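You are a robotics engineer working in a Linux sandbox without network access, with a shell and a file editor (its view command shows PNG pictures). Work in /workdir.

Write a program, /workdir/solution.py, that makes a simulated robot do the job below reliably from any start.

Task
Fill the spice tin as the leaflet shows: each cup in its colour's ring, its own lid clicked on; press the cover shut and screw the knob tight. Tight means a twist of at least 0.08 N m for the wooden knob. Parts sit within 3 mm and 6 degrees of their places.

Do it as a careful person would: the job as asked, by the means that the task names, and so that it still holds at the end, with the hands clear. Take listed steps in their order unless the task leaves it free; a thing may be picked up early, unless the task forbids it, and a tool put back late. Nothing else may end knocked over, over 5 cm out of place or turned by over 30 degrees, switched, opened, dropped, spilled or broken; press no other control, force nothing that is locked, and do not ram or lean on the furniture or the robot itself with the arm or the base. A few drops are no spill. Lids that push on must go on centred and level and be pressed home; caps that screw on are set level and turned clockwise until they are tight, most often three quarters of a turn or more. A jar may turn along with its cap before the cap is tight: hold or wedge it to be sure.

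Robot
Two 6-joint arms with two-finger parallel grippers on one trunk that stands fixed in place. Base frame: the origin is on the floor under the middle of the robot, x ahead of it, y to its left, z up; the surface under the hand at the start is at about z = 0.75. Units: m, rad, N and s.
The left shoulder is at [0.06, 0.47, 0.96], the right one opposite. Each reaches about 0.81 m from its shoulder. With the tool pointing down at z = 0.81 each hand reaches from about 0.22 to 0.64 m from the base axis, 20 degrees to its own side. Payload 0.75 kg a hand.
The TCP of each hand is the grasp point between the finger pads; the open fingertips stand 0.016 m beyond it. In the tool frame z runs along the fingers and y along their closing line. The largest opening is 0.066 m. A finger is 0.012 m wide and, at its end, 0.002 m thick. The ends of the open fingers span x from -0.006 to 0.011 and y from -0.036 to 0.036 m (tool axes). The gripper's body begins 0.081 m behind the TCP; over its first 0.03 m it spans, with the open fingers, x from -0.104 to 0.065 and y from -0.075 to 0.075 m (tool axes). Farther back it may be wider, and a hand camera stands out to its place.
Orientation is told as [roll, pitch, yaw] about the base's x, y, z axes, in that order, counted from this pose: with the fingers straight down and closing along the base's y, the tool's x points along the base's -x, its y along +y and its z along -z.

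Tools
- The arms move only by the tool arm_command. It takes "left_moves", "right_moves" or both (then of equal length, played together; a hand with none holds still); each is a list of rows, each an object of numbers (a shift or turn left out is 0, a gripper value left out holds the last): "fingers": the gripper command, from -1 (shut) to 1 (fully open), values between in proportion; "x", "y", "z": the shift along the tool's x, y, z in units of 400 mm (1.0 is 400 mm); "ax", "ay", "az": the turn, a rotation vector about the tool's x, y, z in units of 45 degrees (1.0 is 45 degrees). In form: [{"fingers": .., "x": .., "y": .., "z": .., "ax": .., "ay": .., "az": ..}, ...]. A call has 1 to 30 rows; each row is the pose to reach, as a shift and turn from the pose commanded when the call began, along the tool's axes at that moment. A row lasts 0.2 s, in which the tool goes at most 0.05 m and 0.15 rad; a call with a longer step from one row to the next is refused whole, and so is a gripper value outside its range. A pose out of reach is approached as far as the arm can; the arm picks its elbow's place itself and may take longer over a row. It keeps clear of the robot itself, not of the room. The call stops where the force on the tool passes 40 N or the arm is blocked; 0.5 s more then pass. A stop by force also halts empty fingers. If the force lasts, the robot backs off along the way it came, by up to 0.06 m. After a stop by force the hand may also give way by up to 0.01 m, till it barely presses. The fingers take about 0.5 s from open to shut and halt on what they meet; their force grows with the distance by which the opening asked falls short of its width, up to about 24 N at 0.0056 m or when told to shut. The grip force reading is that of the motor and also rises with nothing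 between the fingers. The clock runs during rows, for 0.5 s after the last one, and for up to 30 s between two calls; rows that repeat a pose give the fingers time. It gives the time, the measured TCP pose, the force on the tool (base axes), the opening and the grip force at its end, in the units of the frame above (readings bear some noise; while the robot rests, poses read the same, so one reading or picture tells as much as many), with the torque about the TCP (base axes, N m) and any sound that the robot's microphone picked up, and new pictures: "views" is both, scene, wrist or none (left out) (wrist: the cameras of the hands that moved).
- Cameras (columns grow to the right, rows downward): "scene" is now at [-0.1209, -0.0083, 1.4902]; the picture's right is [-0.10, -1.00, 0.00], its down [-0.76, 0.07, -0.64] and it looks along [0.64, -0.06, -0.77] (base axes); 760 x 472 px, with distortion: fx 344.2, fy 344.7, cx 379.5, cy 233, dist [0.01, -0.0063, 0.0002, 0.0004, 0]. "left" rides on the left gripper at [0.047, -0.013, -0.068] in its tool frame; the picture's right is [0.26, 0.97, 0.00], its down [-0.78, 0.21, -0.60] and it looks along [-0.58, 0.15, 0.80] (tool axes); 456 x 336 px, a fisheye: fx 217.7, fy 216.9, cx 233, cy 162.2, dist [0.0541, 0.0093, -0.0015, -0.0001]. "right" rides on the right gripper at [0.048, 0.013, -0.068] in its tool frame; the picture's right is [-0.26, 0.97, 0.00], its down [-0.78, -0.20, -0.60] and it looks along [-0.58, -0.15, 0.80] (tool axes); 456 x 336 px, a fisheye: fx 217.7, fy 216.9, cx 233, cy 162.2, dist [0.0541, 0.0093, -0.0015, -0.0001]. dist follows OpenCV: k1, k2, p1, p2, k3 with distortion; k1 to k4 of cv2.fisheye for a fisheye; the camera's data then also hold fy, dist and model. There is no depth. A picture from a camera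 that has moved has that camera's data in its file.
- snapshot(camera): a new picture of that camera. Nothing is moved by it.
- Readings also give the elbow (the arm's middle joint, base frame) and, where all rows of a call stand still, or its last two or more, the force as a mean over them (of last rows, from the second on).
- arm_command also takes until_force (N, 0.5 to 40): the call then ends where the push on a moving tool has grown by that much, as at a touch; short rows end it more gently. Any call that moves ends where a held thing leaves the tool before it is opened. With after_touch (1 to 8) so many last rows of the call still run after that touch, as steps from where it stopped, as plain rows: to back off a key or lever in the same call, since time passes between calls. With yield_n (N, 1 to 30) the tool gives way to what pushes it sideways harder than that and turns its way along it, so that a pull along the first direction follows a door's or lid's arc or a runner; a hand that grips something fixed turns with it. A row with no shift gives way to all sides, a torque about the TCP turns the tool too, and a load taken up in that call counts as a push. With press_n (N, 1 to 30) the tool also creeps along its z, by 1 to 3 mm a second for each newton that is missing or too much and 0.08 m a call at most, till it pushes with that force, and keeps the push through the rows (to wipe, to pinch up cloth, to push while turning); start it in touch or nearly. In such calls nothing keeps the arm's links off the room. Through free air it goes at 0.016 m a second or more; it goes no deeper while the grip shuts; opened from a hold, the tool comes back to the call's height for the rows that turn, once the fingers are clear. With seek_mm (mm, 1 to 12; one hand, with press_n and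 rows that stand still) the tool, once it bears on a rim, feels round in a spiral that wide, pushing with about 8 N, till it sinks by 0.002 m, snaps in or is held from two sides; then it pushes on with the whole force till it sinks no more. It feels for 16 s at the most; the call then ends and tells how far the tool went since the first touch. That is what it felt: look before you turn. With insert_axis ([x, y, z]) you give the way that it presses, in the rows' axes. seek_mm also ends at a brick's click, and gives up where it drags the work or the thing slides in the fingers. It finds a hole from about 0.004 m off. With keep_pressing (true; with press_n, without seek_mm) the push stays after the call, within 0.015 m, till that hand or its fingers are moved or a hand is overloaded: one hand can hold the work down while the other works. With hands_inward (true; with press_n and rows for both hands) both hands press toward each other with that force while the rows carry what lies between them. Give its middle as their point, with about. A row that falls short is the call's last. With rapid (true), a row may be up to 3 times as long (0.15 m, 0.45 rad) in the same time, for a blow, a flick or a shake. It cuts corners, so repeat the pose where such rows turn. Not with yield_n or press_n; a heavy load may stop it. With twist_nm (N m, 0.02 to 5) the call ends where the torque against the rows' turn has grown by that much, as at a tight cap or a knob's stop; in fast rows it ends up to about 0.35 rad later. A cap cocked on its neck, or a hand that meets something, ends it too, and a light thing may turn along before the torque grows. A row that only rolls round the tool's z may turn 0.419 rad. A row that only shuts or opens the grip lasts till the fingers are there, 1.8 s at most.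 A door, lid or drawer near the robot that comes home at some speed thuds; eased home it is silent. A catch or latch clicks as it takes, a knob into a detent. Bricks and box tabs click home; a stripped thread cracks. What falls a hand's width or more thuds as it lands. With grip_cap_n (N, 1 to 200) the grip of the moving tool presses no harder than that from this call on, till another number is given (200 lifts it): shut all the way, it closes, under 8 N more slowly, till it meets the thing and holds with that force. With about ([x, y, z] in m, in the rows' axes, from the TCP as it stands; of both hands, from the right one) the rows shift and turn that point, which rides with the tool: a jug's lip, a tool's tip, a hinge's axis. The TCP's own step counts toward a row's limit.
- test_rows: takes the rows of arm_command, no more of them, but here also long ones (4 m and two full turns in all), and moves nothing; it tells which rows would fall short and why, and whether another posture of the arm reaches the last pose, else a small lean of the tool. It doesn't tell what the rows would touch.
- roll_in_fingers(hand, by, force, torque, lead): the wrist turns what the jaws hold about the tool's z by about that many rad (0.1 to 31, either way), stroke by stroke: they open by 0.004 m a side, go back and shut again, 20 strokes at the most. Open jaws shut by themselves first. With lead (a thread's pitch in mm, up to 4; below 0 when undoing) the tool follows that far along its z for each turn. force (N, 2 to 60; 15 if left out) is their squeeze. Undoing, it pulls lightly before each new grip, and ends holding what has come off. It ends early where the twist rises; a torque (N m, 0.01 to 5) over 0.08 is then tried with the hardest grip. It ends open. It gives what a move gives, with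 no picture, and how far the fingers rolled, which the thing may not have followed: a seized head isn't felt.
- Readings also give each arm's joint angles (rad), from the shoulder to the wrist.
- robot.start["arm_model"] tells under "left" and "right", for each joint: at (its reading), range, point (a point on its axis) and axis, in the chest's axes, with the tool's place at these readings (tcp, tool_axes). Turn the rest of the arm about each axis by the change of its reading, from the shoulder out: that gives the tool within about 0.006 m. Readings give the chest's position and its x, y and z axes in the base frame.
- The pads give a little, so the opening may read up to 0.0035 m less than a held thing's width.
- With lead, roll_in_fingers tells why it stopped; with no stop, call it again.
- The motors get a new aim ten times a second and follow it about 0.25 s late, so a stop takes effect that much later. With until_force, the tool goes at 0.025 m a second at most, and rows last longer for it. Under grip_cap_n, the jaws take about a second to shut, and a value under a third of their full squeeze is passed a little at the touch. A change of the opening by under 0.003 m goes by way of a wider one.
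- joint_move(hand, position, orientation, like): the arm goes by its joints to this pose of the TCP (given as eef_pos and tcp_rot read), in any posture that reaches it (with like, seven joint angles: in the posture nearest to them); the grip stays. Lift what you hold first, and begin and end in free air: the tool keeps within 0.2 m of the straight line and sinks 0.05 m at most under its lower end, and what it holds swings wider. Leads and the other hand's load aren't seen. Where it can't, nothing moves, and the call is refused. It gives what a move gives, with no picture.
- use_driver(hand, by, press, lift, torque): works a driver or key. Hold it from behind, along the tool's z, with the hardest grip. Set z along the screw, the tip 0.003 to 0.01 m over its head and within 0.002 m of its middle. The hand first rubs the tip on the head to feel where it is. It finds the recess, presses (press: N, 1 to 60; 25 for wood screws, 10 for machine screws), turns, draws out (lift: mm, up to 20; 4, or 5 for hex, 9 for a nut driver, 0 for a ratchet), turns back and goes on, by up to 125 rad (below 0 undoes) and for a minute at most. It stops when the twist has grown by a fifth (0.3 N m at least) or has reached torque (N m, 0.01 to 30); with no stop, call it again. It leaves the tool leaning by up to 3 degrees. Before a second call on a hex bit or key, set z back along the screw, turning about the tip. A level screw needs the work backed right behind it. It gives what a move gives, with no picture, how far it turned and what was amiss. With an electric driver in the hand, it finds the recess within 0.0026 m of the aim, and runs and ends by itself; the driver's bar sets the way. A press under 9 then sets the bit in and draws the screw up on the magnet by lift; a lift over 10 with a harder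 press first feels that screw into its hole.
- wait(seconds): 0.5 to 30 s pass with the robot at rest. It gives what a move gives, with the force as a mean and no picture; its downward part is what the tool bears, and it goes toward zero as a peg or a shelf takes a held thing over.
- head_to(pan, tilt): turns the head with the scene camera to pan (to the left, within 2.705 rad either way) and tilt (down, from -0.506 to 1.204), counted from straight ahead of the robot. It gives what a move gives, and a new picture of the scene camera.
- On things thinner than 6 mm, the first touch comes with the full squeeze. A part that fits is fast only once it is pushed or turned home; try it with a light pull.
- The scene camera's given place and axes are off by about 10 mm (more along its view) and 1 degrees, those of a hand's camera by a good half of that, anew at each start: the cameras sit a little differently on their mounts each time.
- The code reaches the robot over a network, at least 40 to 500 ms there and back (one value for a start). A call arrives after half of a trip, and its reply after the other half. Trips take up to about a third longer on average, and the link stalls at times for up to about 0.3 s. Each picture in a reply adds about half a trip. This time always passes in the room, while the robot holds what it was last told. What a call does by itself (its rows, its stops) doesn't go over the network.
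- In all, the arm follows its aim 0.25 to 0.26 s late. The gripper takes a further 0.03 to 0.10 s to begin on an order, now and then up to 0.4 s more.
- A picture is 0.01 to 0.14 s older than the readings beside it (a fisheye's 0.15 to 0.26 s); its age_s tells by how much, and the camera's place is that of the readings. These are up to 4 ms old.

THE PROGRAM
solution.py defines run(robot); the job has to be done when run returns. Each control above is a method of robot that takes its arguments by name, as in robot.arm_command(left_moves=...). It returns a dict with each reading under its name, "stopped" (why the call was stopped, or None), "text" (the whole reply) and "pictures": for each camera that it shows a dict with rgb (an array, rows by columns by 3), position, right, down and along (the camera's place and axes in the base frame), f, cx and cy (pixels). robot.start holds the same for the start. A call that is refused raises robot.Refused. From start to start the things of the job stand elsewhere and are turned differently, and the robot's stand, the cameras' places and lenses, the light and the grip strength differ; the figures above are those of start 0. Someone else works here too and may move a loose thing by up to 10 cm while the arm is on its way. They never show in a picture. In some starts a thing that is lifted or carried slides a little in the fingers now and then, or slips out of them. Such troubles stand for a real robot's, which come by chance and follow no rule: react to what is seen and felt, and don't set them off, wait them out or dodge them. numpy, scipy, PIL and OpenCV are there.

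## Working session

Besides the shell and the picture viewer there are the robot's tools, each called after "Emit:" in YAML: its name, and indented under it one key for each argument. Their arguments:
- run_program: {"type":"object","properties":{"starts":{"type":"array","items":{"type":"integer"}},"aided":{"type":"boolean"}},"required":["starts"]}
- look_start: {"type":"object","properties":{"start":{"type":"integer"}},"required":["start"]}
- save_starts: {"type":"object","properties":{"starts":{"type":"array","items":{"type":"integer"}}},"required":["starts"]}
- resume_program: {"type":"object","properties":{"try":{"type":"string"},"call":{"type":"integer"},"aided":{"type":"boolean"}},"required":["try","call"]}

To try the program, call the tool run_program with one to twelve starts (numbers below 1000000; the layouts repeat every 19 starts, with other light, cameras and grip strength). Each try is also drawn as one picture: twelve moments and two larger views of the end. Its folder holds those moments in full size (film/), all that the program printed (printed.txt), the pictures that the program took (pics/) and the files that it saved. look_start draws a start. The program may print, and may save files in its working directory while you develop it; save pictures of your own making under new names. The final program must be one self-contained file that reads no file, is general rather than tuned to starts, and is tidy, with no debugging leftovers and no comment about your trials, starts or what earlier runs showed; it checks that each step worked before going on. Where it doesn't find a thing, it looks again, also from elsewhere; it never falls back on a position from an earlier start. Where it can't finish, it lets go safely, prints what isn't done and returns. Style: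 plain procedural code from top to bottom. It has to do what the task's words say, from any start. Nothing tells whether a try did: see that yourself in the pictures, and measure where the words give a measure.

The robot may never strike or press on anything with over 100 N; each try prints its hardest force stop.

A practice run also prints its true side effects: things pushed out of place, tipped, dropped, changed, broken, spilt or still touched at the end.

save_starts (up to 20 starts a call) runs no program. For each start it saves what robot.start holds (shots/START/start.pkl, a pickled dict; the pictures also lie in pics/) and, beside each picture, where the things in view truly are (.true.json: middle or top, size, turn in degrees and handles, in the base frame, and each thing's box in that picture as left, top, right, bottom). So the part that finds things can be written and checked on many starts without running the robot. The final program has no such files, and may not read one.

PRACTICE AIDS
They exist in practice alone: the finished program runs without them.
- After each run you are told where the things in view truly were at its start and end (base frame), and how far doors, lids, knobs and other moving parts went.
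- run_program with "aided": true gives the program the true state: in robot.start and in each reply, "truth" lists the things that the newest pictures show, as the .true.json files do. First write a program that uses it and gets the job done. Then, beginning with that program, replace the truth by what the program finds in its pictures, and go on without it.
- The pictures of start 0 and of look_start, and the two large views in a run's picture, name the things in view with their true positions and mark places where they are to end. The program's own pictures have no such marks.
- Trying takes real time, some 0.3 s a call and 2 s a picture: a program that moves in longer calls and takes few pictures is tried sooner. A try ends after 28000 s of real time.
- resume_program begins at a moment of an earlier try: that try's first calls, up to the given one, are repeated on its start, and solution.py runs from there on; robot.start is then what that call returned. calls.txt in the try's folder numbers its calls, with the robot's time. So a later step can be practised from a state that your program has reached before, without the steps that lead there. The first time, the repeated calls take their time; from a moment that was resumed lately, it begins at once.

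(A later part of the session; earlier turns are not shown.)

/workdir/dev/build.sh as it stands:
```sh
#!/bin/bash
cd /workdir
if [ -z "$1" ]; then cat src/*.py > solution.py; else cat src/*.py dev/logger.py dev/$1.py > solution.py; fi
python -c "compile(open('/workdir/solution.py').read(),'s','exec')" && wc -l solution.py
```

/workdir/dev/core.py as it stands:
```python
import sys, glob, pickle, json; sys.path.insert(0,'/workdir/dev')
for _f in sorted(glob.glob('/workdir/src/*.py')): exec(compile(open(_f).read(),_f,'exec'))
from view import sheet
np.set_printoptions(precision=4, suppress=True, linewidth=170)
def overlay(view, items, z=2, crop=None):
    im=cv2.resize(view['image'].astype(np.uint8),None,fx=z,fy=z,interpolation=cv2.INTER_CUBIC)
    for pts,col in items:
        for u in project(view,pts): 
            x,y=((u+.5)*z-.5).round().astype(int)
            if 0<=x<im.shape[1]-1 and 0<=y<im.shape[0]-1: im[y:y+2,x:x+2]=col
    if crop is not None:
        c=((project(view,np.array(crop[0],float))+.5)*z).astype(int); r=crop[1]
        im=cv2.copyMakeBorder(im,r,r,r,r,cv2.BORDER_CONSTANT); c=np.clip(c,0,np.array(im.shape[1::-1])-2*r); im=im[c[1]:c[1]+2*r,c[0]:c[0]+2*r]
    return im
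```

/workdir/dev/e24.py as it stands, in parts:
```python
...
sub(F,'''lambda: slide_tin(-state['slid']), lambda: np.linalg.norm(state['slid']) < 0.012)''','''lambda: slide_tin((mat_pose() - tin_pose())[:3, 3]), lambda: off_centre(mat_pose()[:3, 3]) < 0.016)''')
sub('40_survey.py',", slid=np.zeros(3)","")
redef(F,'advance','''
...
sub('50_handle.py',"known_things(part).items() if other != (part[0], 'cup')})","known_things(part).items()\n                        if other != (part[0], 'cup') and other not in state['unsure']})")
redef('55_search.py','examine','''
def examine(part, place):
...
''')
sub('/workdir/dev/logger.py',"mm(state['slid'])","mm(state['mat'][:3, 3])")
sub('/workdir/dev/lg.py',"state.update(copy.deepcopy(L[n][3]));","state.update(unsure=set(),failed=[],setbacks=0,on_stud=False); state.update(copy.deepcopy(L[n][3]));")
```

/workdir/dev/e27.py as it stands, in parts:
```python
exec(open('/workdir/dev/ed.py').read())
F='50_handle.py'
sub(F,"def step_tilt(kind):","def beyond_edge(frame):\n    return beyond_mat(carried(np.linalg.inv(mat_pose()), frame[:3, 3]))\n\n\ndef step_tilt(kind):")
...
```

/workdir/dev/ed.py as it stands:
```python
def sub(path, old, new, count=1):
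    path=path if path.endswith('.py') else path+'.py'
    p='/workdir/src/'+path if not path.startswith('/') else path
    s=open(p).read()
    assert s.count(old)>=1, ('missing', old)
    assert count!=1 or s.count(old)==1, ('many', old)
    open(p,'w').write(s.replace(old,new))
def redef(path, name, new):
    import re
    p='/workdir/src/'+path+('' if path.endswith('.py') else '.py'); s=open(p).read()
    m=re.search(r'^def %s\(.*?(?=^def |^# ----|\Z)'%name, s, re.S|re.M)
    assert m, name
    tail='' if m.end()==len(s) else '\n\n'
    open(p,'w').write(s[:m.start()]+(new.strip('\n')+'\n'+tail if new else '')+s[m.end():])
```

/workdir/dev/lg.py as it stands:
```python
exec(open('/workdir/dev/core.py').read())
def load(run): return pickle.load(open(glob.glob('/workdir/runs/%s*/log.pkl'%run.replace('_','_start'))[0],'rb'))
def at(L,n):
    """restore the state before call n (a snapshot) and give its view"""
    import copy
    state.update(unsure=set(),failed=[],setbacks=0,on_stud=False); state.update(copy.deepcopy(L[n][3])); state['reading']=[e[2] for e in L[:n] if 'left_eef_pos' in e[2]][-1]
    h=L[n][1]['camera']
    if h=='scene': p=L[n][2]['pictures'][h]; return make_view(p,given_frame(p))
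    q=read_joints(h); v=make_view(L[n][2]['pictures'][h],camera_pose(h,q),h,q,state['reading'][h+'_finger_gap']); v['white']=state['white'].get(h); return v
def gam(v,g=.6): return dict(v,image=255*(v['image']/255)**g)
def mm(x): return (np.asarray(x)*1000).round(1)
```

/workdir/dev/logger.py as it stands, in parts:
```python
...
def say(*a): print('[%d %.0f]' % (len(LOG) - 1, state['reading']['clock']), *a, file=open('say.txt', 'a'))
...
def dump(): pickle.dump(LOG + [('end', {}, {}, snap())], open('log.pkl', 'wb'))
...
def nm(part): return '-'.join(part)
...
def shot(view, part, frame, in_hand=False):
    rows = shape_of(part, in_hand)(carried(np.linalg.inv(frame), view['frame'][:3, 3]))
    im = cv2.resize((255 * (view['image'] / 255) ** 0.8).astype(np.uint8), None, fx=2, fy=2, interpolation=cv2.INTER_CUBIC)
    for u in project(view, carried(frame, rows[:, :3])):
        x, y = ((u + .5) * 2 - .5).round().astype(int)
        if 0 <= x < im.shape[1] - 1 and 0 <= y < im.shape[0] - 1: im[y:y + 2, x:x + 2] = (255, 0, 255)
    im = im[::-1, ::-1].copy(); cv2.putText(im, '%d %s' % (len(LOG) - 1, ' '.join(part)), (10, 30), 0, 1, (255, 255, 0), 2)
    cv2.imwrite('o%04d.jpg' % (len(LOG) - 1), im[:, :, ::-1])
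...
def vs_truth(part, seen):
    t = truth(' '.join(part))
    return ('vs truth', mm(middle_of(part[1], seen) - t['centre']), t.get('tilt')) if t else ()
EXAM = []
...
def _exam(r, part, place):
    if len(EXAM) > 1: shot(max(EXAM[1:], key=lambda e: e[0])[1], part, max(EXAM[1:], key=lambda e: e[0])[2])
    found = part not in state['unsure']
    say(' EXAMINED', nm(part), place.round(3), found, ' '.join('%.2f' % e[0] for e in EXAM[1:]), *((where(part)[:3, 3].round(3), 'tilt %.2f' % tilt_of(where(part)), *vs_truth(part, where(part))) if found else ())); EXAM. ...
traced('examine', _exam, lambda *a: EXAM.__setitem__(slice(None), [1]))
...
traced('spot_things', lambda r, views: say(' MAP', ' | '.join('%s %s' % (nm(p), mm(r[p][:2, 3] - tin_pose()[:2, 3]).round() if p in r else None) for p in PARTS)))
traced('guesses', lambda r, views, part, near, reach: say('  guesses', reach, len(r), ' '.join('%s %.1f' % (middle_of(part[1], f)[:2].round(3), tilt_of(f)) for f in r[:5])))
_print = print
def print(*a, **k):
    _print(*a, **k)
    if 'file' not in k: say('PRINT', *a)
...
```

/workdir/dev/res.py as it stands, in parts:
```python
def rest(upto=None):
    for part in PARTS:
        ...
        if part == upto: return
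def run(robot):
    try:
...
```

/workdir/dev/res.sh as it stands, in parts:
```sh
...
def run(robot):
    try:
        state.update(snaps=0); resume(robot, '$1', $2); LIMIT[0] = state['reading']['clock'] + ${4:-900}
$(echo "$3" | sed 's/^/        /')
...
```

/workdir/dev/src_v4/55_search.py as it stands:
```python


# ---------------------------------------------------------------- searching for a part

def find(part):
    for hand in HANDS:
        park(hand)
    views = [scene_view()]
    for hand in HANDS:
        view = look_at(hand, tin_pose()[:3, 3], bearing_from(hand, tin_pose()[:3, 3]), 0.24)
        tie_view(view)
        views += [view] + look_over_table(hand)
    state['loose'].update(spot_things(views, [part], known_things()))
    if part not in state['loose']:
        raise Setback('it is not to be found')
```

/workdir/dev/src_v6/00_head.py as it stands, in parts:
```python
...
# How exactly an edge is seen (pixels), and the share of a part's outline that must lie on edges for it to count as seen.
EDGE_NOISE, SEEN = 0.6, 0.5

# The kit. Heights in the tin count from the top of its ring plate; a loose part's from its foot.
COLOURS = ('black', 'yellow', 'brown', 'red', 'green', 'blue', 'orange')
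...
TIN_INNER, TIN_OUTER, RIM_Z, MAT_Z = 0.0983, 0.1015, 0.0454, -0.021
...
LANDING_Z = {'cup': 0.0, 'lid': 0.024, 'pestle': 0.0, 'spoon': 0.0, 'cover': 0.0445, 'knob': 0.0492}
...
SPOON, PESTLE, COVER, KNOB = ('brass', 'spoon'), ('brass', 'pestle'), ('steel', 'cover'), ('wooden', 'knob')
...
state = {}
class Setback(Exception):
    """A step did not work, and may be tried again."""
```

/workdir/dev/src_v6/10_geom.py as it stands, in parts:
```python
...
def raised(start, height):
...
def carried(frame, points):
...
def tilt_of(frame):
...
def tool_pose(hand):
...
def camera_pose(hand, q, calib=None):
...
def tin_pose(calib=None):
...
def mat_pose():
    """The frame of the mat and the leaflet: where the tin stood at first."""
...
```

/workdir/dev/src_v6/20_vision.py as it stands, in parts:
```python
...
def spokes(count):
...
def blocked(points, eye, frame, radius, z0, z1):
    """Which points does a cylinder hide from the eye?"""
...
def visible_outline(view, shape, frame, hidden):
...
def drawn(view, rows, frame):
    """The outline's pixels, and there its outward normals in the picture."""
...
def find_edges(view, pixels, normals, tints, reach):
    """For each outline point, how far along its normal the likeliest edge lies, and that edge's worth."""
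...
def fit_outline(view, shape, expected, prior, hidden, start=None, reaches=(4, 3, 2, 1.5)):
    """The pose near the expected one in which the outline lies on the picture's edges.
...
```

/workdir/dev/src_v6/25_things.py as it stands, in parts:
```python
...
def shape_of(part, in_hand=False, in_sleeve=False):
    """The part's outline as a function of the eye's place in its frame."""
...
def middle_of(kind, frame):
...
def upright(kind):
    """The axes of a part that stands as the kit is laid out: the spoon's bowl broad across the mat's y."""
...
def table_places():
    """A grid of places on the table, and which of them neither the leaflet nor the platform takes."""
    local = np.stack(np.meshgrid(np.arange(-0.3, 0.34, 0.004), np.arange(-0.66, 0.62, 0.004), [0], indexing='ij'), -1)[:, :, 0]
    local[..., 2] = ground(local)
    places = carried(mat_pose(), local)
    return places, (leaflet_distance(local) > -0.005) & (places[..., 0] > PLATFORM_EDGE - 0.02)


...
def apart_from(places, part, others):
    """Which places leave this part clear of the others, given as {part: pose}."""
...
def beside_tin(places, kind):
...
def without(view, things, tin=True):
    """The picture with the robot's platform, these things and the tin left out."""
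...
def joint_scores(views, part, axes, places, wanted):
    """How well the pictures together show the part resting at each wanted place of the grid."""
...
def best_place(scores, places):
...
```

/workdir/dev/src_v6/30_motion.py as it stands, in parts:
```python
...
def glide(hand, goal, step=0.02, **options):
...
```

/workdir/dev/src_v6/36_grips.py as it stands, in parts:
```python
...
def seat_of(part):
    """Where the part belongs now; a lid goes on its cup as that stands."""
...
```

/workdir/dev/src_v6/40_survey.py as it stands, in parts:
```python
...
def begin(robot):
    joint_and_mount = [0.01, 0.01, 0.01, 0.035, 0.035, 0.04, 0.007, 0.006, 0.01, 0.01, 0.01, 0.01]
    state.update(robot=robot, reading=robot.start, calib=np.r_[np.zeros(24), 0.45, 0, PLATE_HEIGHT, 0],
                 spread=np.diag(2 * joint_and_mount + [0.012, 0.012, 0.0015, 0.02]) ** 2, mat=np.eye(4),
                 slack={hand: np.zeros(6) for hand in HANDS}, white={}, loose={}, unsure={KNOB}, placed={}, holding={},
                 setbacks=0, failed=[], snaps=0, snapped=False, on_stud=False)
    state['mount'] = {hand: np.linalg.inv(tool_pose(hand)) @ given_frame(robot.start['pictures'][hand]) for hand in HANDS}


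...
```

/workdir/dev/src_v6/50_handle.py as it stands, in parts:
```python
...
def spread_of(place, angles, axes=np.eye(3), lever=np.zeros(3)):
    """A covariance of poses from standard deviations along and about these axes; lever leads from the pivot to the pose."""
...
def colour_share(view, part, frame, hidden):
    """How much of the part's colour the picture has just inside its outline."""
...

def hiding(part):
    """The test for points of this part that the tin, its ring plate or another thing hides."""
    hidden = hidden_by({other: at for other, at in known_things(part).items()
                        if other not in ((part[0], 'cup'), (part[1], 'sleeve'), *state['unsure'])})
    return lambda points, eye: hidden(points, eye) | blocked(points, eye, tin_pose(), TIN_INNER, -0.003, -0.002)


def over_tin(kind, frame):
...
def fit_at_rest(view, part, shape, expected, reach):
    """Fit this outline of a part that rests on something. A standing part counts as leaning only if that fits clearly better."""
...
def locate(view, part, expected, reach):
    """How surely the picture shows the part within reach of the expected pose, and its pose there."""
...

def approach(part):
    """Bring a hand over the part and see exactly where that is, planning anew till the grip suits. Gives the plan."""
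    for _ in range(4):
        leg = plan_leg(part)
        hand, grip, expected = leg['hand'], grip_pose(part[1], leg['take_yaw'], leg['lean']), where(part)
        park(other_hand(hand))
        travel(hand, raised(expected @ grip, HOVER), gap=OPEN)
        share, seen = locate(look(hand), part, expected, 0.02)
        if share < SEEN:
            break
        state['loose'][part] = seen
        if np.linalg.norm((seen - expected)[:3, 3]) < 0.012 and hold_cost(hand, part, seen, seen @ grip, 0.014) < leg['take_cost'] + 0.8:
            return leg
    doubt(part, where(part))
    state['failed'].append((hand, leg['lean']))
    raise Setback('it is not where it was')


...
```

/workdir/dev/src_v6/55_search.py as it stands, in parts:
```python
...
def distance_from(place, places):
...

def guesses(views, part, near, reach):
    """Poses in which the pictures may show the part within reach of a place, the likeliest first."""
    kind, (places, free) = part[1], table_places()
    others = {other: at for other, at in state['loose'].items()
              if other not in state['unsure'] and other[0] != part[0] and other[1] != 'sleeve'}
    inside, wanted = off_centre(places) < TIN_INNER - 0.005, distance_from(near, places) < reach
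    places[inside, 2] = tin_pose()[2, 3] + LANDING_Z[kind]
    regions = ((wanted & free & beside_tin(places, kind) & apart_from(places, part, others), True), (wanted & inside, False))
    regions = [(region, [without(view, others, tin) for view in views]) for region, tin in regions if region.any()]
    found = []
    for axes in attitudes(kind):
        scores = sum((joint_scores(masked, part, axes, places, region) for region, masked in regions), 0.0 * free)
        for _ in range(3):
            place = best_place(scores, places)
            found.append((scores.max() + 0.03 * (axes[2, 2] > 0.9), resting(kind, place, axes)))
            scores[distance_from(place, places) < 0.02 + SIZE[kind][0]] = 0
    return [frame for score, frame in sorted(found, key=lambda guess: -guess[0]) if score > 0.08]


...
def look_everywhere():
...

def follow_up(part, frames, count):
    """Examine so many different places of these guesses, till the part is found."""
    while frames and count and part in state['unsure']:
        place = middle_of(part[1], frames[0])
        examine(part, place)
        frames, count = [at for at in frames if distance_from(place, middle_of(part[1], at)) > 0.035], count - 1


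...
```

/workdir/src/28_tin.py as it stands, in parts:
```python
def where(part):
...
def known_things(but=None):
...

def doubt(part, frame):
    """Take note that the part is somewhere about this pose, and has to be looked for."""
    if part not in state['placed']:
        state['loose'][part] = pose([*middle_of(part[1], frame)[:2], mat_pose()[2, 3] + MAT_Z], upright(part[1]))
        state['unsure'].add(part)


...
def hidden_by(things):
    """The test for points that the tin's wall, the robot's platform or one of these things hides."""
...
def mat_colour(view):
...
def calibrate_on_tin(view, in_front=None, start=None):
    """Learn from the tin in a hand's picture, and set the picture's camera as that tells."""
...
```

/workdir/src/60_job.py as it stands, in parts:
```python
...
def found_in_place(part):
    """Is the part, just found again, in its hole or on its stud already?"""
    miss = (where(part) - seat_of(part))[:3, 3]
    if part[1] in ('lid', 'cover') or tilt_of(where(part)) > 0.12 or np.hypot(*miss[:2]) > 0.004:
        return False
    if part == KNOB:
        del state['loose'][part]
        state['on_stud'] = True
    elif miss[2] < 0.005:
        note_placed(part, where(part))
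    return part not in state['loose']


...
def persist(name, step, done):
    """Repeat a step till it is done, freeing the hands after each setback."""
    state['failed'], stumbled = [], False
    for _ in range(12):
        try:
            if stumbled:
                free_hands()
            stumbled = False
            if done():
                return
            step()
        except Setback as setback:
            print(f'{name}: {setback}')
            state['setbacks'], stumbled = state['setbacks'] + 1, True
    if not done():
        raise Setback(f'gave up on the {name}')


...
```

```bash
cd /workdir; cat > dev/q14.py <<'EOF'
exec(open('/workdir/dev/lg.py').read())
cases=pickle.load(open('/workdir/dev/exams.pkl','rb'))
k=int(sys.argv[1]); out=[]
def extra(view,part,frame):
    rows=visible_outline(view,shape_of(part),frame,hiding(part))
    if len(rows)<6: return (0,0,0,0)
    pixels,normals=drawn(view,rows,frame)
    distance,worth=find_edges(view,pixels,normals,rows[:,9:],1.5)
    on=(np.abs(distance)<0.9)&(worth>0.2)
    w=(normals@spokes(12)[:6,:2].T)**4
    return on.mean(),((on@w+1)/(w.sum(0)+2)).min(),(on*worth).mean(),colour_share(view,part,frame,hiding(part))
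for c in cases[k::2]:
    state.clear(); state.update(c['state']); part,place=c['part'],c['place']
    views=[dict(v,image=v['image'].astype(np.float32)) for v in c['views']]
    rows=[]
    for g in guesses(views,part,place,0.04)[:5]:
        fits=[locate(v,part,g,0.006) for v in views]
        order=np.argsort([-f[0] for f in fits]); best=fits[order[0]][1]
        tight=[fit_outline(v,shape_of(part),best,spread_of([0.0015]*3,[0.03]*3),hiding(part)) for v in views]
        rows.append(dict(share=[fits[i][0] for i in order],dist=[np.linalg.norm(middle_of(part[1],fits[i][1])-middle_of(part[1],best)) for i in order],
             tight=[tight[i][2] for i in order],extra=[extra(views[i],part,tight[i][0]) for i in order],pose=best))
    out.append((c['run'],c['n'],part,rows))
pickle.dump(out,open('/workdir/dev/exres%d.pkl'%k,'wb'))
EOF
time (python dev/q14.py 0 & python dev/q14.py 1; wait)
cat > dev/q15.py <<'EOF'
exec(open('/workdir/dev/lg.py').read())
R=sorted(pickle.load(open('/workdir/dev/exres0.pkl','rb'))+pickle.load(open('/workdir/dev/exres1.pkl','rb')),key=lambda r:(r[2][::-1],r[0],r[1]))
f=lambda x:' '.join('%2.0f'%(100*a) for a in x)
for run,n,part,rows in R:
    if not rows: continue
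    r=max(rows,key=lambda r:sum(r['share'][:2])); e=np.array(r['extra'])
    print(run[:3]+run[9:],n,part[1][:5],'%.1f'%tilt_of(r['pose']),'|',f(r['share']),'|',f(np.array(r['dist'][1:])*10),'|',f(r['tight']),'|',f(e[:,1]),'|',f(e[:,2]),'|',f(e[:,3]))
EOF
python dev/q15.py
```

```text
032113 347 cup 0.0 | 87 81 56 |  0  1 | 70 71 62 | 62 63 59 | 52 50 47 | 45 42 24
032105 348 cup 0.0 | 83 76 72 |  1  1 | 70 74 72 | 61 64 73 | 48 53 50 | 39 37 20
03297 219 cup 0.0 | 94 92 82 |  1  0 | 92 90 83 | 85 85 67 | 70 70 62 | 36 37 33
032100 168 cup 0.0 | 94 80 79 |  0  0 | 95 78 66 | 91 66 62 | 67 56 44 | 54 53 48
032109 115 cup 0.0 | 97 96 91 |  0  1 | 98 95 91 | 92 86 78 | 74 67 67 | 48 42 40
035200 157 cup 0.0 | 86 79 73 |  1  1 | 72 75 77 | 62 62 70 | 50 52 56 | 47 51 50
032105 625 knob 0.0 | 81 79 68 |  0  1 | 82 80 69 | 77 79 67 | 47 46 40 | 77 81 81
032107 571 knob 0.0 | 85 85 82 |  0  1 | 84 85 82 | 70 81 68 | 38 42 42 | 66 69 67
032108 497 knob 0.0 | 80 72 71 |  1  1 | 82 72 71 | 74 63 67 | 50 44 43 | 78 91 83
032109 491 knob 0.0 | 88 87 72 |  0  1 | 88 88 71 | 84 82 68 | 53 47 40 | 70 86 86
032110 612 knob 0.0 | 93 83 75 |  2  1 | 92 82 75 | 89 73 69 | 46 38 32 | 60 62 63
032111 449 knob 0.0 | 71 67 62 |  4  6 | 72 52 30 | 67 36 21 | 32 24 14 | 54 55 53
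032112 525 knob 0.0 | 94 81  0 |  1  3 | 94 81  0 | 90 77  0 | 57 47  0 | 78 71  0
032113 629 knob 0.0 | 74 71 67 |  1  1 | 74 72 72 | 63 65 68 | 45 41 44 | 85 86 84
03297 623 knob 0.0 | 84 81 76 |  1  2 | 84 79 76 | 76 74 71 | 46 39 43 | 81 81 85
03299 470 knob 0.0 | 89 88 71 |  1  1 | 88 87 71 | 88 78 60 | 45 40 34 | 57 48 61
03397 630 knob 0.0 | 79 78 71 |  1  2 | 81 80 72 | 72 74 69 | 44 40 39 | 82 83 88
035190 549 knob 0.0 | 84 78 75 |  0  1 | 85 79 78 | 77 72 73 | 54 48 46 | 77 84 82
035191 463 knob 0.0 | 90 73 67 |  1  0 | 89 73 69 | 84 72 64 | 53 41 37 | 77 85 88
035192 563 knob 0.0 | 75 67 63 |  1  3 | 69 67 64 | 62 67 62 | 40 35 34 | 83 86 86
035193 488 knob 0.0 | 80 77  0 |  1  1 | 85 85  0 | 72 82  0 | 48 50  0 | 82 78  0
035195 644 knob 1.5 | 56 55 24 | 12 15 | 57 43 38 | 35 21 39 | 30 20 17 | 62 66 73
035195 656 knob 1.4 | 57 48 44 | 18 10 | 58 33 25 | 48 34 27 | 27 18 10 | 66 65 84
035195 671 knob 1.4 | 59 45 40 | 15 11 | 58 25 16 | 55 22 15 | 29  8  5 | 86 56 58
035195 686 knob 1.5 | 53 47 40 | 14  9 | 52 22 25 | 46 10 12 | 29  7  8 | 92 57 59
035195 692 knob 1.4 | 49 44 39 | 10 10 | 51 20 22 | 46  9 21 | 28  6  6 | 83 60 57
035195 698 knob 1.5 | 49 45 35 | 12 10 | 49 22 40 | 38 24 22 | 28  7 11 | 77 56 53
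035195 728 knob 1.3 | 61 38 22 | 28 11 | 60 26 39 | 47 26 29 | 36  8 20 | 63 59 65
035195 734 knob 3.1 | 52 47 29 | 10  9 | 52 29 32 | 50 27 30 | 20 12 14 | 83 86 82
035195 740 knob 1.5 | 54 51 42 | 15  8 | 55 22 26 | 48  8 18 | 31  6  8 | 88 58 60
035195 755 knob 1.5 | 51 42 36 | 13 14 | 51 19 15 | 42 16 17 | 29  6  5 | 73 57 60
035195 761 knob 1.5 | 57 47 42 | 20  8 | 57 20 26 | 46 11 26 | 29  6 10 | 86 57 55
035195 777 knob 1.5 | 54 47 38 |  9 16 | 53 22 17 | 50 19 14 | 31  6  5 | 86 58 58
035195 795 knob 0.2 | 55 48 42 | 10 13 | 52 33 31 | 50 20 31 | 22 17 10 | 83 88 89
035195 807 knob 1.4 | 51 47 43 |  8 15 | 51 23 17 | 47 19  7 | 28  6  5 | 86 55 61
035195 813 knob 0.3 | 56 41 35 |  6 14 | 51 33 34 | 48 27 28 | 24 15 11 | 79 82 80
035195 819 knob 1.4 | 60 37 32 |  9 12 | 61 29 17 | 46 25 18 | 30  8  6 | 88 57 56
035195 849 knob 1.4 | 60 58 27 | 14  4 | 58 27 39 | 51 23 36 | 39 10 17 | 60 57 63
035195 861 knob 1.4 | 60 56 43 | 25 13 | 60 28 47 | 52 20 40 | 29 11 22 | 71 88 71
035195 873 knob 1.4 | 51 50 42 | 20 11 | 52 13 25 | 42 13 13 | 28  5  6 | 93 55 55
035195 886 knob 1.4 | 49 45 42 | 14 10 | 46 24 25 | 34 27 21 | 27  8  6 | 91 63 55
035195 892 knob 0.0 | 48 39 38 | 10 11 | 39 35 34 | 42 28 29 | 17 14 15 | 82 85 86
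035195 898 knob 1.3 | 51 48 32 |  9  7 | 50 27 28 | 44 21 25 | 21 11 11 | 89 67 72
035195 928 knob 1.3 | 67 53 42 |  9 16 | 65 24 38 | 65 27 25 | 42 10 22 | 62 58 64
035195 940 knob 1.4 | 62 55 50 |  1 14 | 62 53 37 | 51 51 30 | 29 27 11 | 73 69 91
035196 557 knob 0.0 | 86 74 72 |  1  1 | 85 74 72 | 80 64 64 | 51 39 46 | 75 74 80
035197 476 knob 0.0 | 88 82 72 |  0  1 | 87 82 71 | 82 70 66 | 59 48 42 | 70 85 84
035198 518 knob 0.0 | 86 74 73 |  0  0 | 86 74 75 | 78 72 64 | 56 46 40 | 79 88 74
035199 658 knob 0.0 | 90 87 76 |  2  1 | 90 88 77 | 81 84 70 | 56 55 46 | 83 86 89
035200 672 knob 0.0 | 87 77 71 |  0  0 | 86 77 72 | 81 70 66 | 49 46 42 | 82 89 89
035205 589 knob 0.0 | 86 82 72 |  0  1 | 86 82 73 | 81 66 66 | 39 35 32 | 60 67 67
032107 338 lid 0.0 | 86 83 82 |  1  1 | 85 83 81 | 79 72 71 | 71 70 69 | 68 67 49
035199 323 lid 0.3 | 70 67 65 |  3  1 | 74 51 55 | 68 34 48 | 47 41 36 | 59 57 52
032113 543 lid 0.0 | 95 93 91 |  1  0 | 93 94 89 | 90 90 86 | 73 72 72 | 70 69 75
032100 536 lid 0.0 | 87 78 73 |  4  5 | 86 78 76 | 83 69 70 | 65 61 54 | 66 78 42
032105 422 lid 0.0 | 96 94 87 |  0  1 | 95 91 74 | 88 78 65 | 71 67 61 | 65 75 73
032113 74 pestl 0.0 | 87 87 85 |  1  1 | 72 74 73 | 71 71 75 | 55 54 56 | 63 67 61
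035201 44 pestl 0.0 | 43 32 31 |  5  6 | 43 38 14 | 33 28 14 | 31 26 12 | 40 44 43
035201 50 pestl 0.0 | 41 33 28 |  6  5 | 46 23 37 | 42 24 23 | 30 18 27 | 47 44 44
035201 56 pestl 0.0 | 53 38 36 |  3  1 | 55 50 40 | 48 43 32 | 37 29 27 | 66 64 41
032101 102 spoon 0.0 | 59 40 27 | 12  7 | 60 34 19 | 54 25 23 | 44 19 14 | 33 13 17
032101 113 spoon 1.7 | 74 47 46 |  3  8 | 65 42 33 | 62 35 26 | 54 33 20 | 39 37 31
032113 127 spoon 0.0 | 75 71 70 |  1  1 | 80 71 70 | 77 52 44 | 66 60 57 | 75 61 62
032113 139 spoon 0.0 | 78 74 67 |  1  1 | 79 77 69 | 71 54 49 | 64 61 56 | 64 61 61
035201 89 spoon 0.0 | 51 37 26 | 21 13 | 50 10 27 | 42  9 23 | 31  6 18 | 18  9 16
035201 95 spoon 0.3 | 57 51 46 | 17 10 | 54 38 39 | 27 35 31 | 35 21 21 | 54 16 13
035201 107 spoon 0.3 | 54 35 32 |  9 19 | 65 28 13 | 18 24 12 | 22 21  9 | 49 40 16
035201 113 spoon 0.3 | 57 55 44 |  4 10 | 52 27 30 | 31 15 30 | 35 13 21 | 61 23 48
035201 126 spoon 0.2 | 58 48 47 | 11 20 | 55  8 17 | 20  5 16 | 40  5 11 | 53 11 23
035201 139 spoon 0.2 | 52 47 34 | 16  6 | 51 14 32 | 27 16 26 | 34  8 13 | 42 11 11
035201 145 spoon 0.2 | 80 74 71 |  9  6 | 76 62 25 | 65 14 25 | 56 25 25 | 32 37 31
035201 160 spoon 0.2 | 82 67 46 |  9  8 | 82  6 45 | 51 12 40 | 52  2 33 | 53  2 22
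035201 176 spoon 0.2 | 78 71 62 |  6  8 | 75 35  5 | 65 38  9 | 46 23  3 | 29 44  3
035201 188 spoon 0.2 | 79 71 62 |  3  7 | 60 47 20 | 28 29 12 | 51 31  5 | 16 46  3
035201 200 spoon 0.0 | 74 63 57 |  9 12 | 78 33 45 | 56 32 36 | 28 18 17 | 16 21  9
035201 213 spoon 0.2 | 86 77 52 | 11  4 | 82 27 24 | 66 30 29 | 63 18 20 | 32 14 24
035201 225 spoon 0.3 | 90 54  0 | 10  7 | 90 58 47 | 73 27 30 | 68 30 28 | 42 24 55
035201 237 spoon 0.2 | 100 75 68 |  6  4 | 100 31 47 | 77 22 36 | 63 16 38 | 29 13 43
real	2m16.260s
user	4m18.561s
sys	0m8.393s
```

```bash
cd /workdir; python - <<'EOF'
exec(open('dev/ed.py').read())
sub('25_things',"np.arange(-0.3, 0.34, 0.004), np.arange(-0.66, 0.62, 0.004)","np.arange(-0.192, 0.34, 0.004), np.arange(-0.66, 0.54, 0.004)")
redef('50_handle','hiding','''
def hiding(part):
    """The test for points of this part that the tin, its ring plate or another thing hides."""
    hidden = hidden_by({other: at for other, at in known_things(part).items()
                        if other[1] != 'sleeve' and other != (part[0], 'cup') and other not in state['unsure']})
    return lambda points, eye: hidden(points, eye) | blocked(points, eye, tin_pose(), TIN_INNER, -0.003, -0.002)
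''')
redef('50_handle','locate','''
def shapes_at(part, frame):
    """The outlines that the part may have at this pose: bare or, where a sleeve stands, in that."""
    sleeved = part[0] == 'brass' and tilt_of(frame) < 0.6 and any(
        other[1] == 'sleeve' and distance_from(at[:3, 3], frame[:3, 3]) < 0.03 for other, at in state['loose'].items())
    return [shape_of(part)] + [shape_of(part, in_sleeve=True)] * sleeved


def locate(view, part, expected, reach):
    """How surely the picture shows the part within reach of the expected pose, and its pose there."""
    fits = [fit_at_rest(view, part, shape, expected, reach) for shape in shapes_at(part, expected)]
    return fits[-1] if fits[-1][0] > max(SEEN, fits[0][0] - 0.15) else fits[0]
''')
sub('55_search','''def guesses(views, part, near, reach):
    """Poses in which the pictures may show the part within reach of a place, the likeliest first."""
    kind, (places, free) = part[1], table_places()
''','''def times_missed(places):
    """How often the part at hand has been sought or reached for in vain about these places."""
    return sum(distance_from(missed, places) < 0.035 for missed in state['missed'])


def guesses(views, part, near, reach, shunning=0.5):
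    """Poses in which the pictures may show the part within reach of a place, the likeliest first."""
    kind, (places, free) = part[1], table_places()
''')
sub('55_search','''    places[inside, 2] = tin_pose()[2, 3] + LANDING_Z[kind]
''','''    places[inside, 2] = tin_pose()[2, 3] + LANDING_Z[kind]
    if part == SPOON and PESTLE in state['placed']:
        wanted &= distance_from(where(PESTLE)[:3, 3], places) > 0.015
''')
sub('55_search','''region, masked in regions), 0.0 * free)
''','''region, masked in regions), 0.0 * free)
        scores *= (1 - shunning) ** times_missed(places)
''')
redef('55_search','examine','''
def agreement(views, part, frame):
    """The share of the part's outline in this one pose that lies on edges, over all pictures; it takes two to be sure."""
    shares, hidden = [], hiding(part)
    for shape in shapes_at(part, frame):
        in_sight = [len(visible_outline(view, shape, frame, hidden)) for view in views]
        on_edge = [fit_outline(view, shape, frame, spread_of([0.002] * 3, [0.03] * 3), hidden)[3] for view in views]
        shares.append(sum(on_edge) / (max(sum(in_sight), 1.7 * max(in_sight)) + 10))
    return max(shares)


def examine(part, place):
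    """Look closely for the part about this place. Gives how surely it is there, its pose and the pictures."""
    views, best, seat = close_views(place), (0, None), seat_of(part)
    for guess in guesses(views, part, place, 0.04, shunning=0)[:5] + [seat] * int(distance_from(place, seat[:3, 3]) < 0.04):
        for share, seen in (locate(view, part, guess, 0.006) for view in views):
            if share >= SEEN and (sureness := agreement(views, part, seen)) > best[0]:
                best = (sureness, seen)
    return best[0] * 0.93 ** times_missed(place), best[1], views
''')
redef('55_search','follow_up','')
redef('55_search','find','''
def places_apart(kind, frames, count):
    """The places of these guesses, so many that lie well apart."""
    chosen = []
    for place in (middle_of(kind, frame) for frame in frames):
        if all(distance_from(place, other) > 0.035 for other in chosen):
            chosen.append(place)
    return chosen[:count]


def sightings(part, last):
    """Examine place after place: where the part was, where its like stands, round there, and then all over the table."""
    kind = part[1]
    if last is not None:
        yield (first := examine(part, middle_of(kind, last)))
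        alike = [at for other, at in state['loose'].items() if other[0] == part[0] == 'brass']
        for place in places_apart(kind, alike + guesses(first[2], part, middle_of(kind, last), 0.14), 2 + len(alike)):
            yield examine(part, place)
    for place in places_apart(kind, guesses(look_everywhere(), part, tin_pose()[:3, 3], 1.0), 5):
        yield examine(part, place)


def find(part):
    """Search till the part is surely seen, or else take the best sighting. What was mapped there was mistaken for it."""
    state['unsure'].add(part)
    last, best, seen = state['loose'].pop(part, None), 0.38, None
    for sureness, frame, _ in sightings(part, last):
        if sureness > best:
            best, seen = sureness, frame
        if best > SURE:
            break
    if seen is None:
        raise Setback('it is not to be found')
    for other, at in list(state['loose'].items()):
        if other[0] == part[0] and distance_from(seen[:3, 3], at[:3, 3]) < 0.015:
            doubt(other, at if last is None else last)
    state['loose'][part] = seen
    state['unsure'].discard(part)
''')
sub('55_search',"    return best[0] * 0.93 ** times_missed(place), best[1], views","""    sureness = best[0] * 0.93 ** times_missed(place)
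    if sureness <= SURE:
        state['missed'].append(place)
    return sureness, best[1], views""")
sub('00_head',"EDGE_NOISE, SEEN = 0.6, 0.5","EDGE_NOISE, SEEN = 0.6, 0.5\n# The share that must lie on edges in pictures from several sides for a search to end.\nSURE = 0.56")
sub('50_handle','''    doubt(part, where(part))
    state['failed'].append((hand, leg['lean']))
    raise Setback('it is not where it was')
''','''    note_miss(part, hand, leg['lean'])
    raise Setback('it is not where it was')
''')
sub('50_handle','''        doubt(part, frame)
        state['failed'].append((hand, lean))
''','''        note_miss(part, hand, lean)
''')
sub('50_handle','''def approach(part):''','''def note_miss(part, hand, lean):
    """This hand has reached for the part in vain: another grip and another place are to be preferred."""
    state['failed'].append((hand, lean))
    state['missed'].append(middle_of(part[1], where(part)))
    doubt(part, where(part))


def approach(part):''')
sub('50_handle',"    del state['loose'][part]\n    glide(hand, raised(tool_pose(hand), carry","    del state['loose'][part]\n    state['missed'] = []\n    glide(hand, raised(tool_pose(hand), carry")
sub('60_job',"state['failed'], stumbled = [], False","state['failed'], state['missed'], stumbled = [], [], False")
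sub('40_survey',"setbacks=0, failed=[], ","setbacks=0, failed=[], missed=[], ")
sub('/workdir/dev/lg.py',"failed=[],","failed=[],missed=[],")
sub('/workdir/dev/logger.py','''    if len(EXAM) > 1: shot(max(EXAM[1:], key=lambda e: e[0])[1], part, max(EXAM[1:], key=lambda e: e[0])[2])
    found = part not in state['unsure']
    say(' EXAMINED', nm(part), place.round(3), found, ' '.join('%.2f' % e[0] for e in EXAM[1:]), *((where(part)[:3, 3].round(3), 'tilt %.2f' % tilt_of(where(part)), *vs_truth(part, where(part))) if found else ())); EXAM.clear()''','''    if r[1] is not None: shot(r[2][0], part, r[1])
    say(' EXAMINED', nm(part), place.round(3), r[0] > SURE, '%.2f' % r[0], *((r[1][:3, 3].round(3), 'tilt %.2f' % tilt_of(r[1]), *vs_truth(part, r[1])) if r[1] is not None else ())); EXAM.clear()''')
sub('/workdir/dev/logger.py',"lambda r, views, part, near, reach: say","lambda r, views, part, near, reach, **k: say")
EOF
sed -i "s/state.update(snaps=0);/state.update(snaps=0, missed=[]);/" dev/res.sh
cat > dev/q16.py <<'EOF'
exec(open('/workdir/dev/lg.py').read())
import time
cases=pickle.load(open('/workdir/dev/exams.pkl','rb'))
k=int(sys.argv[1])
for c in cases[k::2]:
    state.clear(); state.update(c['state']); state['missed']=[]; part,place=c['part'],c['place']
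    views=[dict(v,image=v['image'].astype(np.float32)) for v in c['views']]
    close_views=lambda place: views
    t=time.process_time(); s,f,_=examine(part,place)
    print(part[1][:5],c['run'][:3]+c['run'][9:],c['n'],'%.2f'%s,'%.1f'%tilt_of(f) if f is not None else '','t%.0f'%(time.process_time()-t))
EOF
(python dev/q16.py 0 > /tmp/a0 & python dev/q16.py 1 > /tmp/a1; wait); sort -k1,1 -k4,4 /tmp/a0 /tmp/a1 | paste - - - 
```

```text
cup 032100 162 0.00  t1	cup 032105 342 0.00  t2	cup 032100 168 0.83 0.0 t3
knob 032111 449 0.67 0.0 t3	knob 032108 497 0.73 0.0 t3	knob 032105 625 0.75 0.0 t3
knob 032109 491 0.80 0.0 t3	lid 032105 416 0.00  t0	lid 032100 536 0.81 0.0 t2
lid 032107 338 0.82 0.0 t1	spoon 032101 102 0.37 0.0 t2	Traceback (most recent call last):
  File "/workdir/dev/q16.py", line 9, in <module>
    t=time.process_time(); s,f,_=examine(part,place)
                                 ~~~~~~~^^^^^^^^^^^^
  File "/workdir/src/55_search.py", line 61, in examine
    for share, seen in (locate(view, part, guess, 0.006) for view in views):
                       ^^^^^^^^^^^^^^^^^^^^^^^^^^^^^^^^^^^^^^^^^^^^^^^^^^^^
  File "/workdir/src/55_search.py", line 61, in <genexpr>
    for share, seen in (locate(view, part, guess, 0.006) for view in views):
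                        ~~~~~~^^^^^^^^^^^^^^^^^^^^^^^^^^
  File "/workdir/src/50_handle.py", line 81, in locate
    fits = [fit_at_rest(view, part, shape, expected, reach) for shape in shapes_at(part, expected)]
                                                                         ~~~~~~~~~^^^^^^^^^^^^^^^^
  File "/workdir/src/50_handle.py", line 76, in shapes_at
    return [shape_of(part)] + [shape_of(part, in_sleeve=True)] * sleeved
                              ~~~~~~~~~~~~~~~~~~~~~~~~~~~~~~~~~^~~~~~~~~
TypeError: can't multiply sequence by non-int of type 'numpy.bool'
Traceback (most recent call last):
  File "/workdir/dev/q16.py", line 9, in <module>
    t=time.process_time(); s,f,_=examine(part,place)
                                 ~~~~~~~^^^^^^^^^^^^
  File "/workdir/src/55_search.py", line 61, in examine
    for share, seen in (locate(view, part, guess, 0.006) for view in views):
                       ^^^^^^^^^^^^^^^^^^^^^^^^^^^^^^^^^^^^^^^^^^^^^^^^^^^^
  File "/workdir/src/55_search.py", line 61, in <genexpr>
    for share, seen in (locate(view, part, guess, 0.006) for view in views):
                        ~~~~~~^^^^^^^^^^^^^^^^^^^^^^^^^^
  File "/workdir/src/50_handle.py", line 81, in locate
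    fits = [fit_at_rest(view, part, shape, expected, reach) for shape in shapes_at(part, expected)]
                                                                         ~~~~~~~~~^^^^^^^^^^^^^^^^
  File "/workdir/src/50_handle.py", line 76, in shapes_at
    return [shape_of(part)] + [shape_of(part, in_sleeve=True)] * sleeved
                              ~~~~~~~~~~~~~~~~~~~~~~~~~~~~~~~~~^~~~~~~~~
TypeError: can't multiply sequence by non-int of type 'numpy.bool'
```

```bash
cd /workdir; python - <<'EOF'
exec(open('dev/ed.py').read())
sub('50_handle',"    return [shape_of(part)] + [shape_of(part, in_sleeve=True)] * sleeved","    return [shape_of(part), shape_of(part, in_sleeve=True)] if sleeved else [shape_of(part)]")
EOF
(python dev/q16.py 0 > /tmp/a0 & python dev/q16.py 1 > /tmp/a1; wait); sort -k1,1 -k4,4 /tmp/a0 /tmp/a1 | paste - - - 
```

```text
cup 032100 162 0.00  t1	cup 032105 342 0.00  t2	cup 032113 341 0.00  t1
cup 035200 151 0.00  t1	cup 035200 157 0.73 0.0 t3	cup 032105 348 0.75 0.0 t2
cup 032113 347 0.79 0.0 t2	cup 032100 168 0.83 0.0 t3	cup 03297 219 0.86 0.0 t3
cup 032109 115 0.92 0.0 t2	knob 035195 644 0.00  t0	knob 035195 698 0.00  t2
knob 035195 886 0.00  t3	knob 035195 892 0.00  t3	knob 035195 807 0.31 1.4 t4
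knob 035195 692 0.32 0.3 t3	knob 035195 755 0.32 1.5 t2	knob 035195 671 0.34 3.1 t2
knob 035195 777 0.34 1.5 t3	knob 035195 740 0.35 1.4 t3	knob 035195 761 0.36 1.5 t3
knob 035195 898 0.36 0.3 t3	knob 035195 686 0.37 0.2 t3	knob 035195 734 0.37 3.1 t3
knob 035195 819 0.37 1.4 t3	knob 035195 873 0.37 1.4 t3	knob 035195 795 0.38 0.2 t3
knob 035195 813 0.38 0.3 t3	knob 035195 928 0.38 1.4 t2	knob 035195 728 0.40 1.4 t2
knob 035195 849 0.43 1.4 t2	knob 035195 656 0.47 1.4 t3	knob 035195 861 0.48 1.4 t2
knob 035195 940 0.48 1.4 t2	knob 035193 488 0.65 0.0 t2	knob 032111 449 0.67 0.0 t3
knob 035192 563 0.67 0.0 t3	knob 032113 629 0.71 0.0 t3	knob 032108 497 0.73 0.0 t3
knob 035191 463 0.74 0.0 t3	knob 032105 625 0.75 0.0 t3	knob 03397 630 0.75 0.0 t3
knob 035196 557 0.75 0.0 t3	knob 035198 518 0.76 0.0 t3	knob 03297 623 0.77 0.0 t3
knob 035197 476 0.77 0.0 t3	knob 035200 672 0.77 0.0 t3	knob 035190 549 0.78 0.0 t3
knob 035205 589 0.78 0.0 t3	knob 032109 491 0.80 0.0 t3	knob 03299 470 0.80 0.0 t3
knob 035199 658 0.80 0.0 t3	knob 032107 571 0.81 0.0 t3	knob 032110 612 0.81 0.0 t3
knob 032112 525 0.83 0.0 t2	lid 032105 416 0.00  t0	lid 032107 332 0.00  t0
lid 035199 323 0.62 0.2 t1	lid 032100 536 0.81 0.0 t2	lid 032107 338 0.82 0.0 t1
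lid 032105 422 0.91 0.0 t1	lid 032113 543 0.91 0.0 t1	pestl 035201 44 0.00  t2
pestl 035201 50 0.00  t2	pestl 035201 56 0.84 0.0 t1	pestl 032113 74 0.86 0.0 t2
spoon 035201 145 0.00  t2	spoon 035201 160 0.00  t2	spoon 035201 176 0.00  t2
spoon 035201 188 0.00  t2	spoon 035201 200 0.00  t2	spoon 035201 213 0.00  t2
spoon 035201 225 0.00  t2	spoon 035201 237 0.00  t2	spoon 035201 126 0.27 0.2 t5
spoon 035201 107 0.28 0.3 t5	spoon 035201 89 0.29 0.0 t3	spoon 035201 139 0.33 0.3 t6
spoon 035201 113 0.36 0.3 t6	spoon 032101 102 0.37 0.0 t2	spoon 035201 95 0.44 0.3 t6
spoon 032101 113 0.45 1.7 t3	spoon 032113 127 0.72 0.0 t3	spoon 032113 139 0.72 0.0 t3
```

```bash
cd /workdir; cat > dev/q17.py <<'EOF'
exec(open('/workdir/dev/lg.py').read())
import re
k=int(sys.argv[1])
for d in sorted(glob.glob('/workdir/runs/03[25]_*'))[k::2]:
    L=pickle.load(open(d+'/log.pkl','rb')); txt=open(d+'/say.txt').read()
    n=int(re.search(r'\[(\d+) \d+\]\s+MAP',txt)[1])
    ns=[i for i in range(n+1) if L[i][0]=='snapshot']
    views=[at(L,i) for i in ns]; state.update(L[n+1][3])
    for v,i in zip(views,ns):
        if v['hand']: v.update(frame=camera_pose(v['hand'],v['q']),white=state['white'][v['hand']]); v.pop('clear',None)
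        else: v['frame']=mat_pose()@state['scene']; v['white']=mat_colour(v)
    places,free=table_places(); masked=[without(v,{}) for v in views]
    sc={p:joint_scores(masked,p,upright(p[1]),places,free&beside_tin(places,p[1])) for p in (PESTLE,SPOON,KNOB)}
    m=lambda x,y: distance_from(carried(mat_pose(),np.array([x,y,0])),places)<0.02
    a,b=m(.12,.17),m(.12,.35)
    out='%s P %.2f %.2f S %.2f %.2f |'%(d.split('/')[-1],sc[PESTLE][a].max(),sc[PESTLE][b].max(),sc[SPOON][a].max(),sc[SPOON][b].max())
    s=sc[KNOB]*apart_from(places,KNOB,{p:f for p,f in state['loose'].items() if p!=KNOB})
    for _ in range(3):
        p=best_place(s,places); out+=' %.2f %s'%(s.max(),p[:2].round(2)); s[distance_from(p,places)<.035]=0
    e=re.search(r'EXAMINED wooden-knob.*True.*(\[[^\]]*\]) tilt',txt)
    print(out,'was',e and e[1]); del L
EOF
(python dev/q17.py 0 > /tmp/a0 & python dev/q17.py 1 > /tmp/a1; wait); sort /tmp/a0 /tmp/a1 | sed 's/  */ /g'
```

```text
032_start100 P 0.35 0.28 S 0.27 0.30 | 0.21 [ 0.65 -0.22] 0.20 [0.31 0.3 ] 0.20 [0.27 0.13] was None
032_start101 P 0.35 0.31 S 0.28 0.31 | 0.38 [ 0.59 -0.15] 0.20 [0.32 0.22] 0.20 [ 0.27 -0.47] was None
032_start105 P 0.34 0.28 S 0.27 0.30 | 0.34 [ 0.6 -0.13] 0.22 [0.26 0.08] 0.22 [ 0.27 -0.49] was [ 0.6 -0.128 0.759]
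032_start107 P 0.35 0.33 S 0.26 0.31 | 0.28 [ 0.62 -0.26] 0.19 [ 0.53 -0.19] 0.18 [0.44 0.11] was [ 0.619 -0.259 0.751]
032_start108 P 0.34 0.26 S 0.28 0.30 | 0.45 [ 0.48 -0.16] 0.22 [ 0.22 -0.34] 0.21 [0.26 0.35] was [ 0.485 -0.158 0.759]
032_start109 P 0.34 0.28 S 0.26 0.31 | 0.41 [ 0.41 -0.15] 0.21 [0.21 0.35] 0.19 [ 0.53 -0.09] was [ 0.405 -0.147 0.759]
032_start110 P 0.39 0.29 S 0.28 0.31 | 0.30 [ 0.72 -0.23] 0.22 [0.43 0.29] 0.22 [ 0.32 -0.45] was [ 0.723 -0.232 0.751]
032_start111 P 0.33 0.28 S 0.26 0.28 | 0.22 [ 0.62 -0.13] 0.21 [0.22 0.37] 0.19 [ 0.52 -0.08] was [ 0.63 -0.124 0.752]
032_start112 P 0.31 0.29 S 0.27 0.33 | 0.37 [ 0.58 -0.02] 0.21 [ 0.26 -0.29] 0.21 [ 0.26 -0.33] was [ 0.583 -0.021 0.759]
032_start113 P 0.36 0.27 S 0.27 0.28 | 0.45 [ 0.5 -0.33] 0.21 [ 0.21 -0.49] 0.21 [0.26 0.22] was [ 0.5 -0.327 0.758]
032_start97 P 0.35 0.27 S 0.26 0.28 | 0.30 [ 0.59 -0.33] 0.22 [ 0.25 -0.53] 0.21 [ 0.25 -0.5 ] was [ 0.594 -0.337 0.758]
032_start99 P 0.33 0.28 S 0.28 0.31 | 0.29 [ 0.61 -0.11] 0.20 [ 0.22 -0.34] 0.20 [0.48 0.39] was [ 0.61 -0.107 0.754]
035_start190 P 0.35 0.28 S 0.27 0.29 | 0.49 [ 0.53 -0.21] 0.20 [0.54 0.18] 0.19 [ 0.26 -0.39] was [ 0.527 -0.207 0.758]
035_start191 P 0.33 0.28 S 0.27 0.31 | 0.31 [ 0.51 -0.16] 0.19 [ 0.53 -0.09] 0.18 [0.45 0.19] was [ 0.51 -0.163 0.759]
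035_start192 P 0.32 0.27 S 0.26 0.28 | 0.30 [ 0.59 -0.33] 0.22 [0.32 0.16] 0.22 [ 0.26 -0.5 ] was [ 0.595 -0.338 0.756]
035_start193 P 0.33 0.30 S 0.26 0.31 | 0.34 [ 0.59 -0.02] 0.21 [0.52 0.39] 0.20 [ 0.26 -0.35] was [ 0.588 -0.021 0.759]
035_start195 P 0.35 0.30 S 0.27 0.30 | 0.22 [ 0.66 -0.22] 0.20 [0.27 0.17] 0.20 [0.32 0.3 ] was [0.23 0.231 0.764]
035_start196 P 0.36 0.30 S 0.27 0.31 | 0.36 [ 0.59 -0.15] 0.22 [0.27 0.13] 0.21 [0.33 0.22] was [ 0.594 -0.155 0.759]
035_start197 P 0.32 0.30 S 0.26 0.30 | 0.46 [ 0.47 -0.14] 0.22 [ 0.21 -0.32] 0.22 [ 0.21 -0.38] was [ 0.473 -0.143 0.759]
035_start198 P 0.34 0.27 S 0.27 0.28 | 0.36 [ 0.53 -0.12] 0.20 [0.34 0.34] 0.18 [ 0.33 -0.49] was [ 0.541 -0.125 0.758]
035_start199 P 0.31 0.29 S 0.25 0.32 | 0.37 [0.54 0.01] 0.21 [0.27 0.31] 0.19 [ 0.22 -0.39] was [0.544 0.013 0.758]
035_start200 P 0.35 0.29 S 0.26 0.31 | 0.35 [ 0.6 -0.13] 0.21 [0.26 0.08] 0.20 [ 0.73 -0.74] was [ 0.601 -0.128 0.758]
035_start201 P 0.32 0.31 S 0.27 0.30 | 0.40 [0.54 0.11] 0.23 [ 0.21 -0.29] 0.22 [ 0.21 -0.33] was None
035_start205 P 0.38 0.24 S 0.27 0.24 | 0.29 [ 0.72 -0.23] 0.21 [ 0.31 -0.48] 0.20 [ 0.31 -0.44] was [ 0.723 -0.232 0.751]
```

```bash
cd /workdir; cat > dev/q18.py <<'EOF'
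exec(open('/workdir/dev/lg.py').read())
L=load('035_195')
ns=[i for i in range(699,722) if L[i][0]=='snapshot']; views=[]
for i in ns:
    v=at(L,i)
    if v['hand']: calibrate_on_tin(v)
    else: v['frame']=mat_pose()@state['scene']; v['white']=mat_colour(v)
    views.append(v)
state['missed']=[]
src=open('/workdir/src/55_search.py').read()
for b in ('0.03','0.07'):
    exec(src.replace("0.03 * (axes","%s * (axes"%b).replace("return [frame for score, frame in sorted","return [(score,frame) for score, frame in sorted"))
    print(b,['%.2f %s %.1f'%(s,middle_of('knob',f)[:2].round(2),tilt_of(f)) for s,f in guesses(views,KNOB,tin_pose()[:3,3],1.0)[:10]])
EOF
time python dev/q18.py
dev/res.sh 035_start201 32 "rest(('black','cup'))" 600
```

```text
0.03 ['0.25 [0.27 0.18] 1.4', '0.24 [0.27 0.14] 1.4', '0.24 [ 0.27 -0.44] 1.4', '0.24 [ 0.66 -0.22] 0.0', '0.23 [0.57 0.1 ] 3.1', '0.23 [ 0.72 -0.65] 1.4', '0.23 [0.27 0.17] 0.0', '0.22 [0.57 0.1 ] 0.0', '0.22 [0.64 0.31] 1.4', '0.22 [ 0.63 -0.14] 1.4']
0.07 ['0.28 [ 0.66 -0.22] 0.0', '0.27 [0.27 0.17] 0.0', '0.26 [0.57 0.1 ] 0.0', '0.25 [0.27 0.18] 1.4', '0.24 [0.27 0.14] 1.4', '0.24 [ 0.27 -0.44] 1.4', '0.23 [0.57 0.1 ] 3.1', '0.23 [ 0.72 -0.65] 1.4', '0.22 [0.64 0.31] 1.4', '0.22 [ 0.63 -0.14] 1.4']
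2045 solution.py
real	1m27.076s
user	1m26.419s
sys	0m1.094s
```

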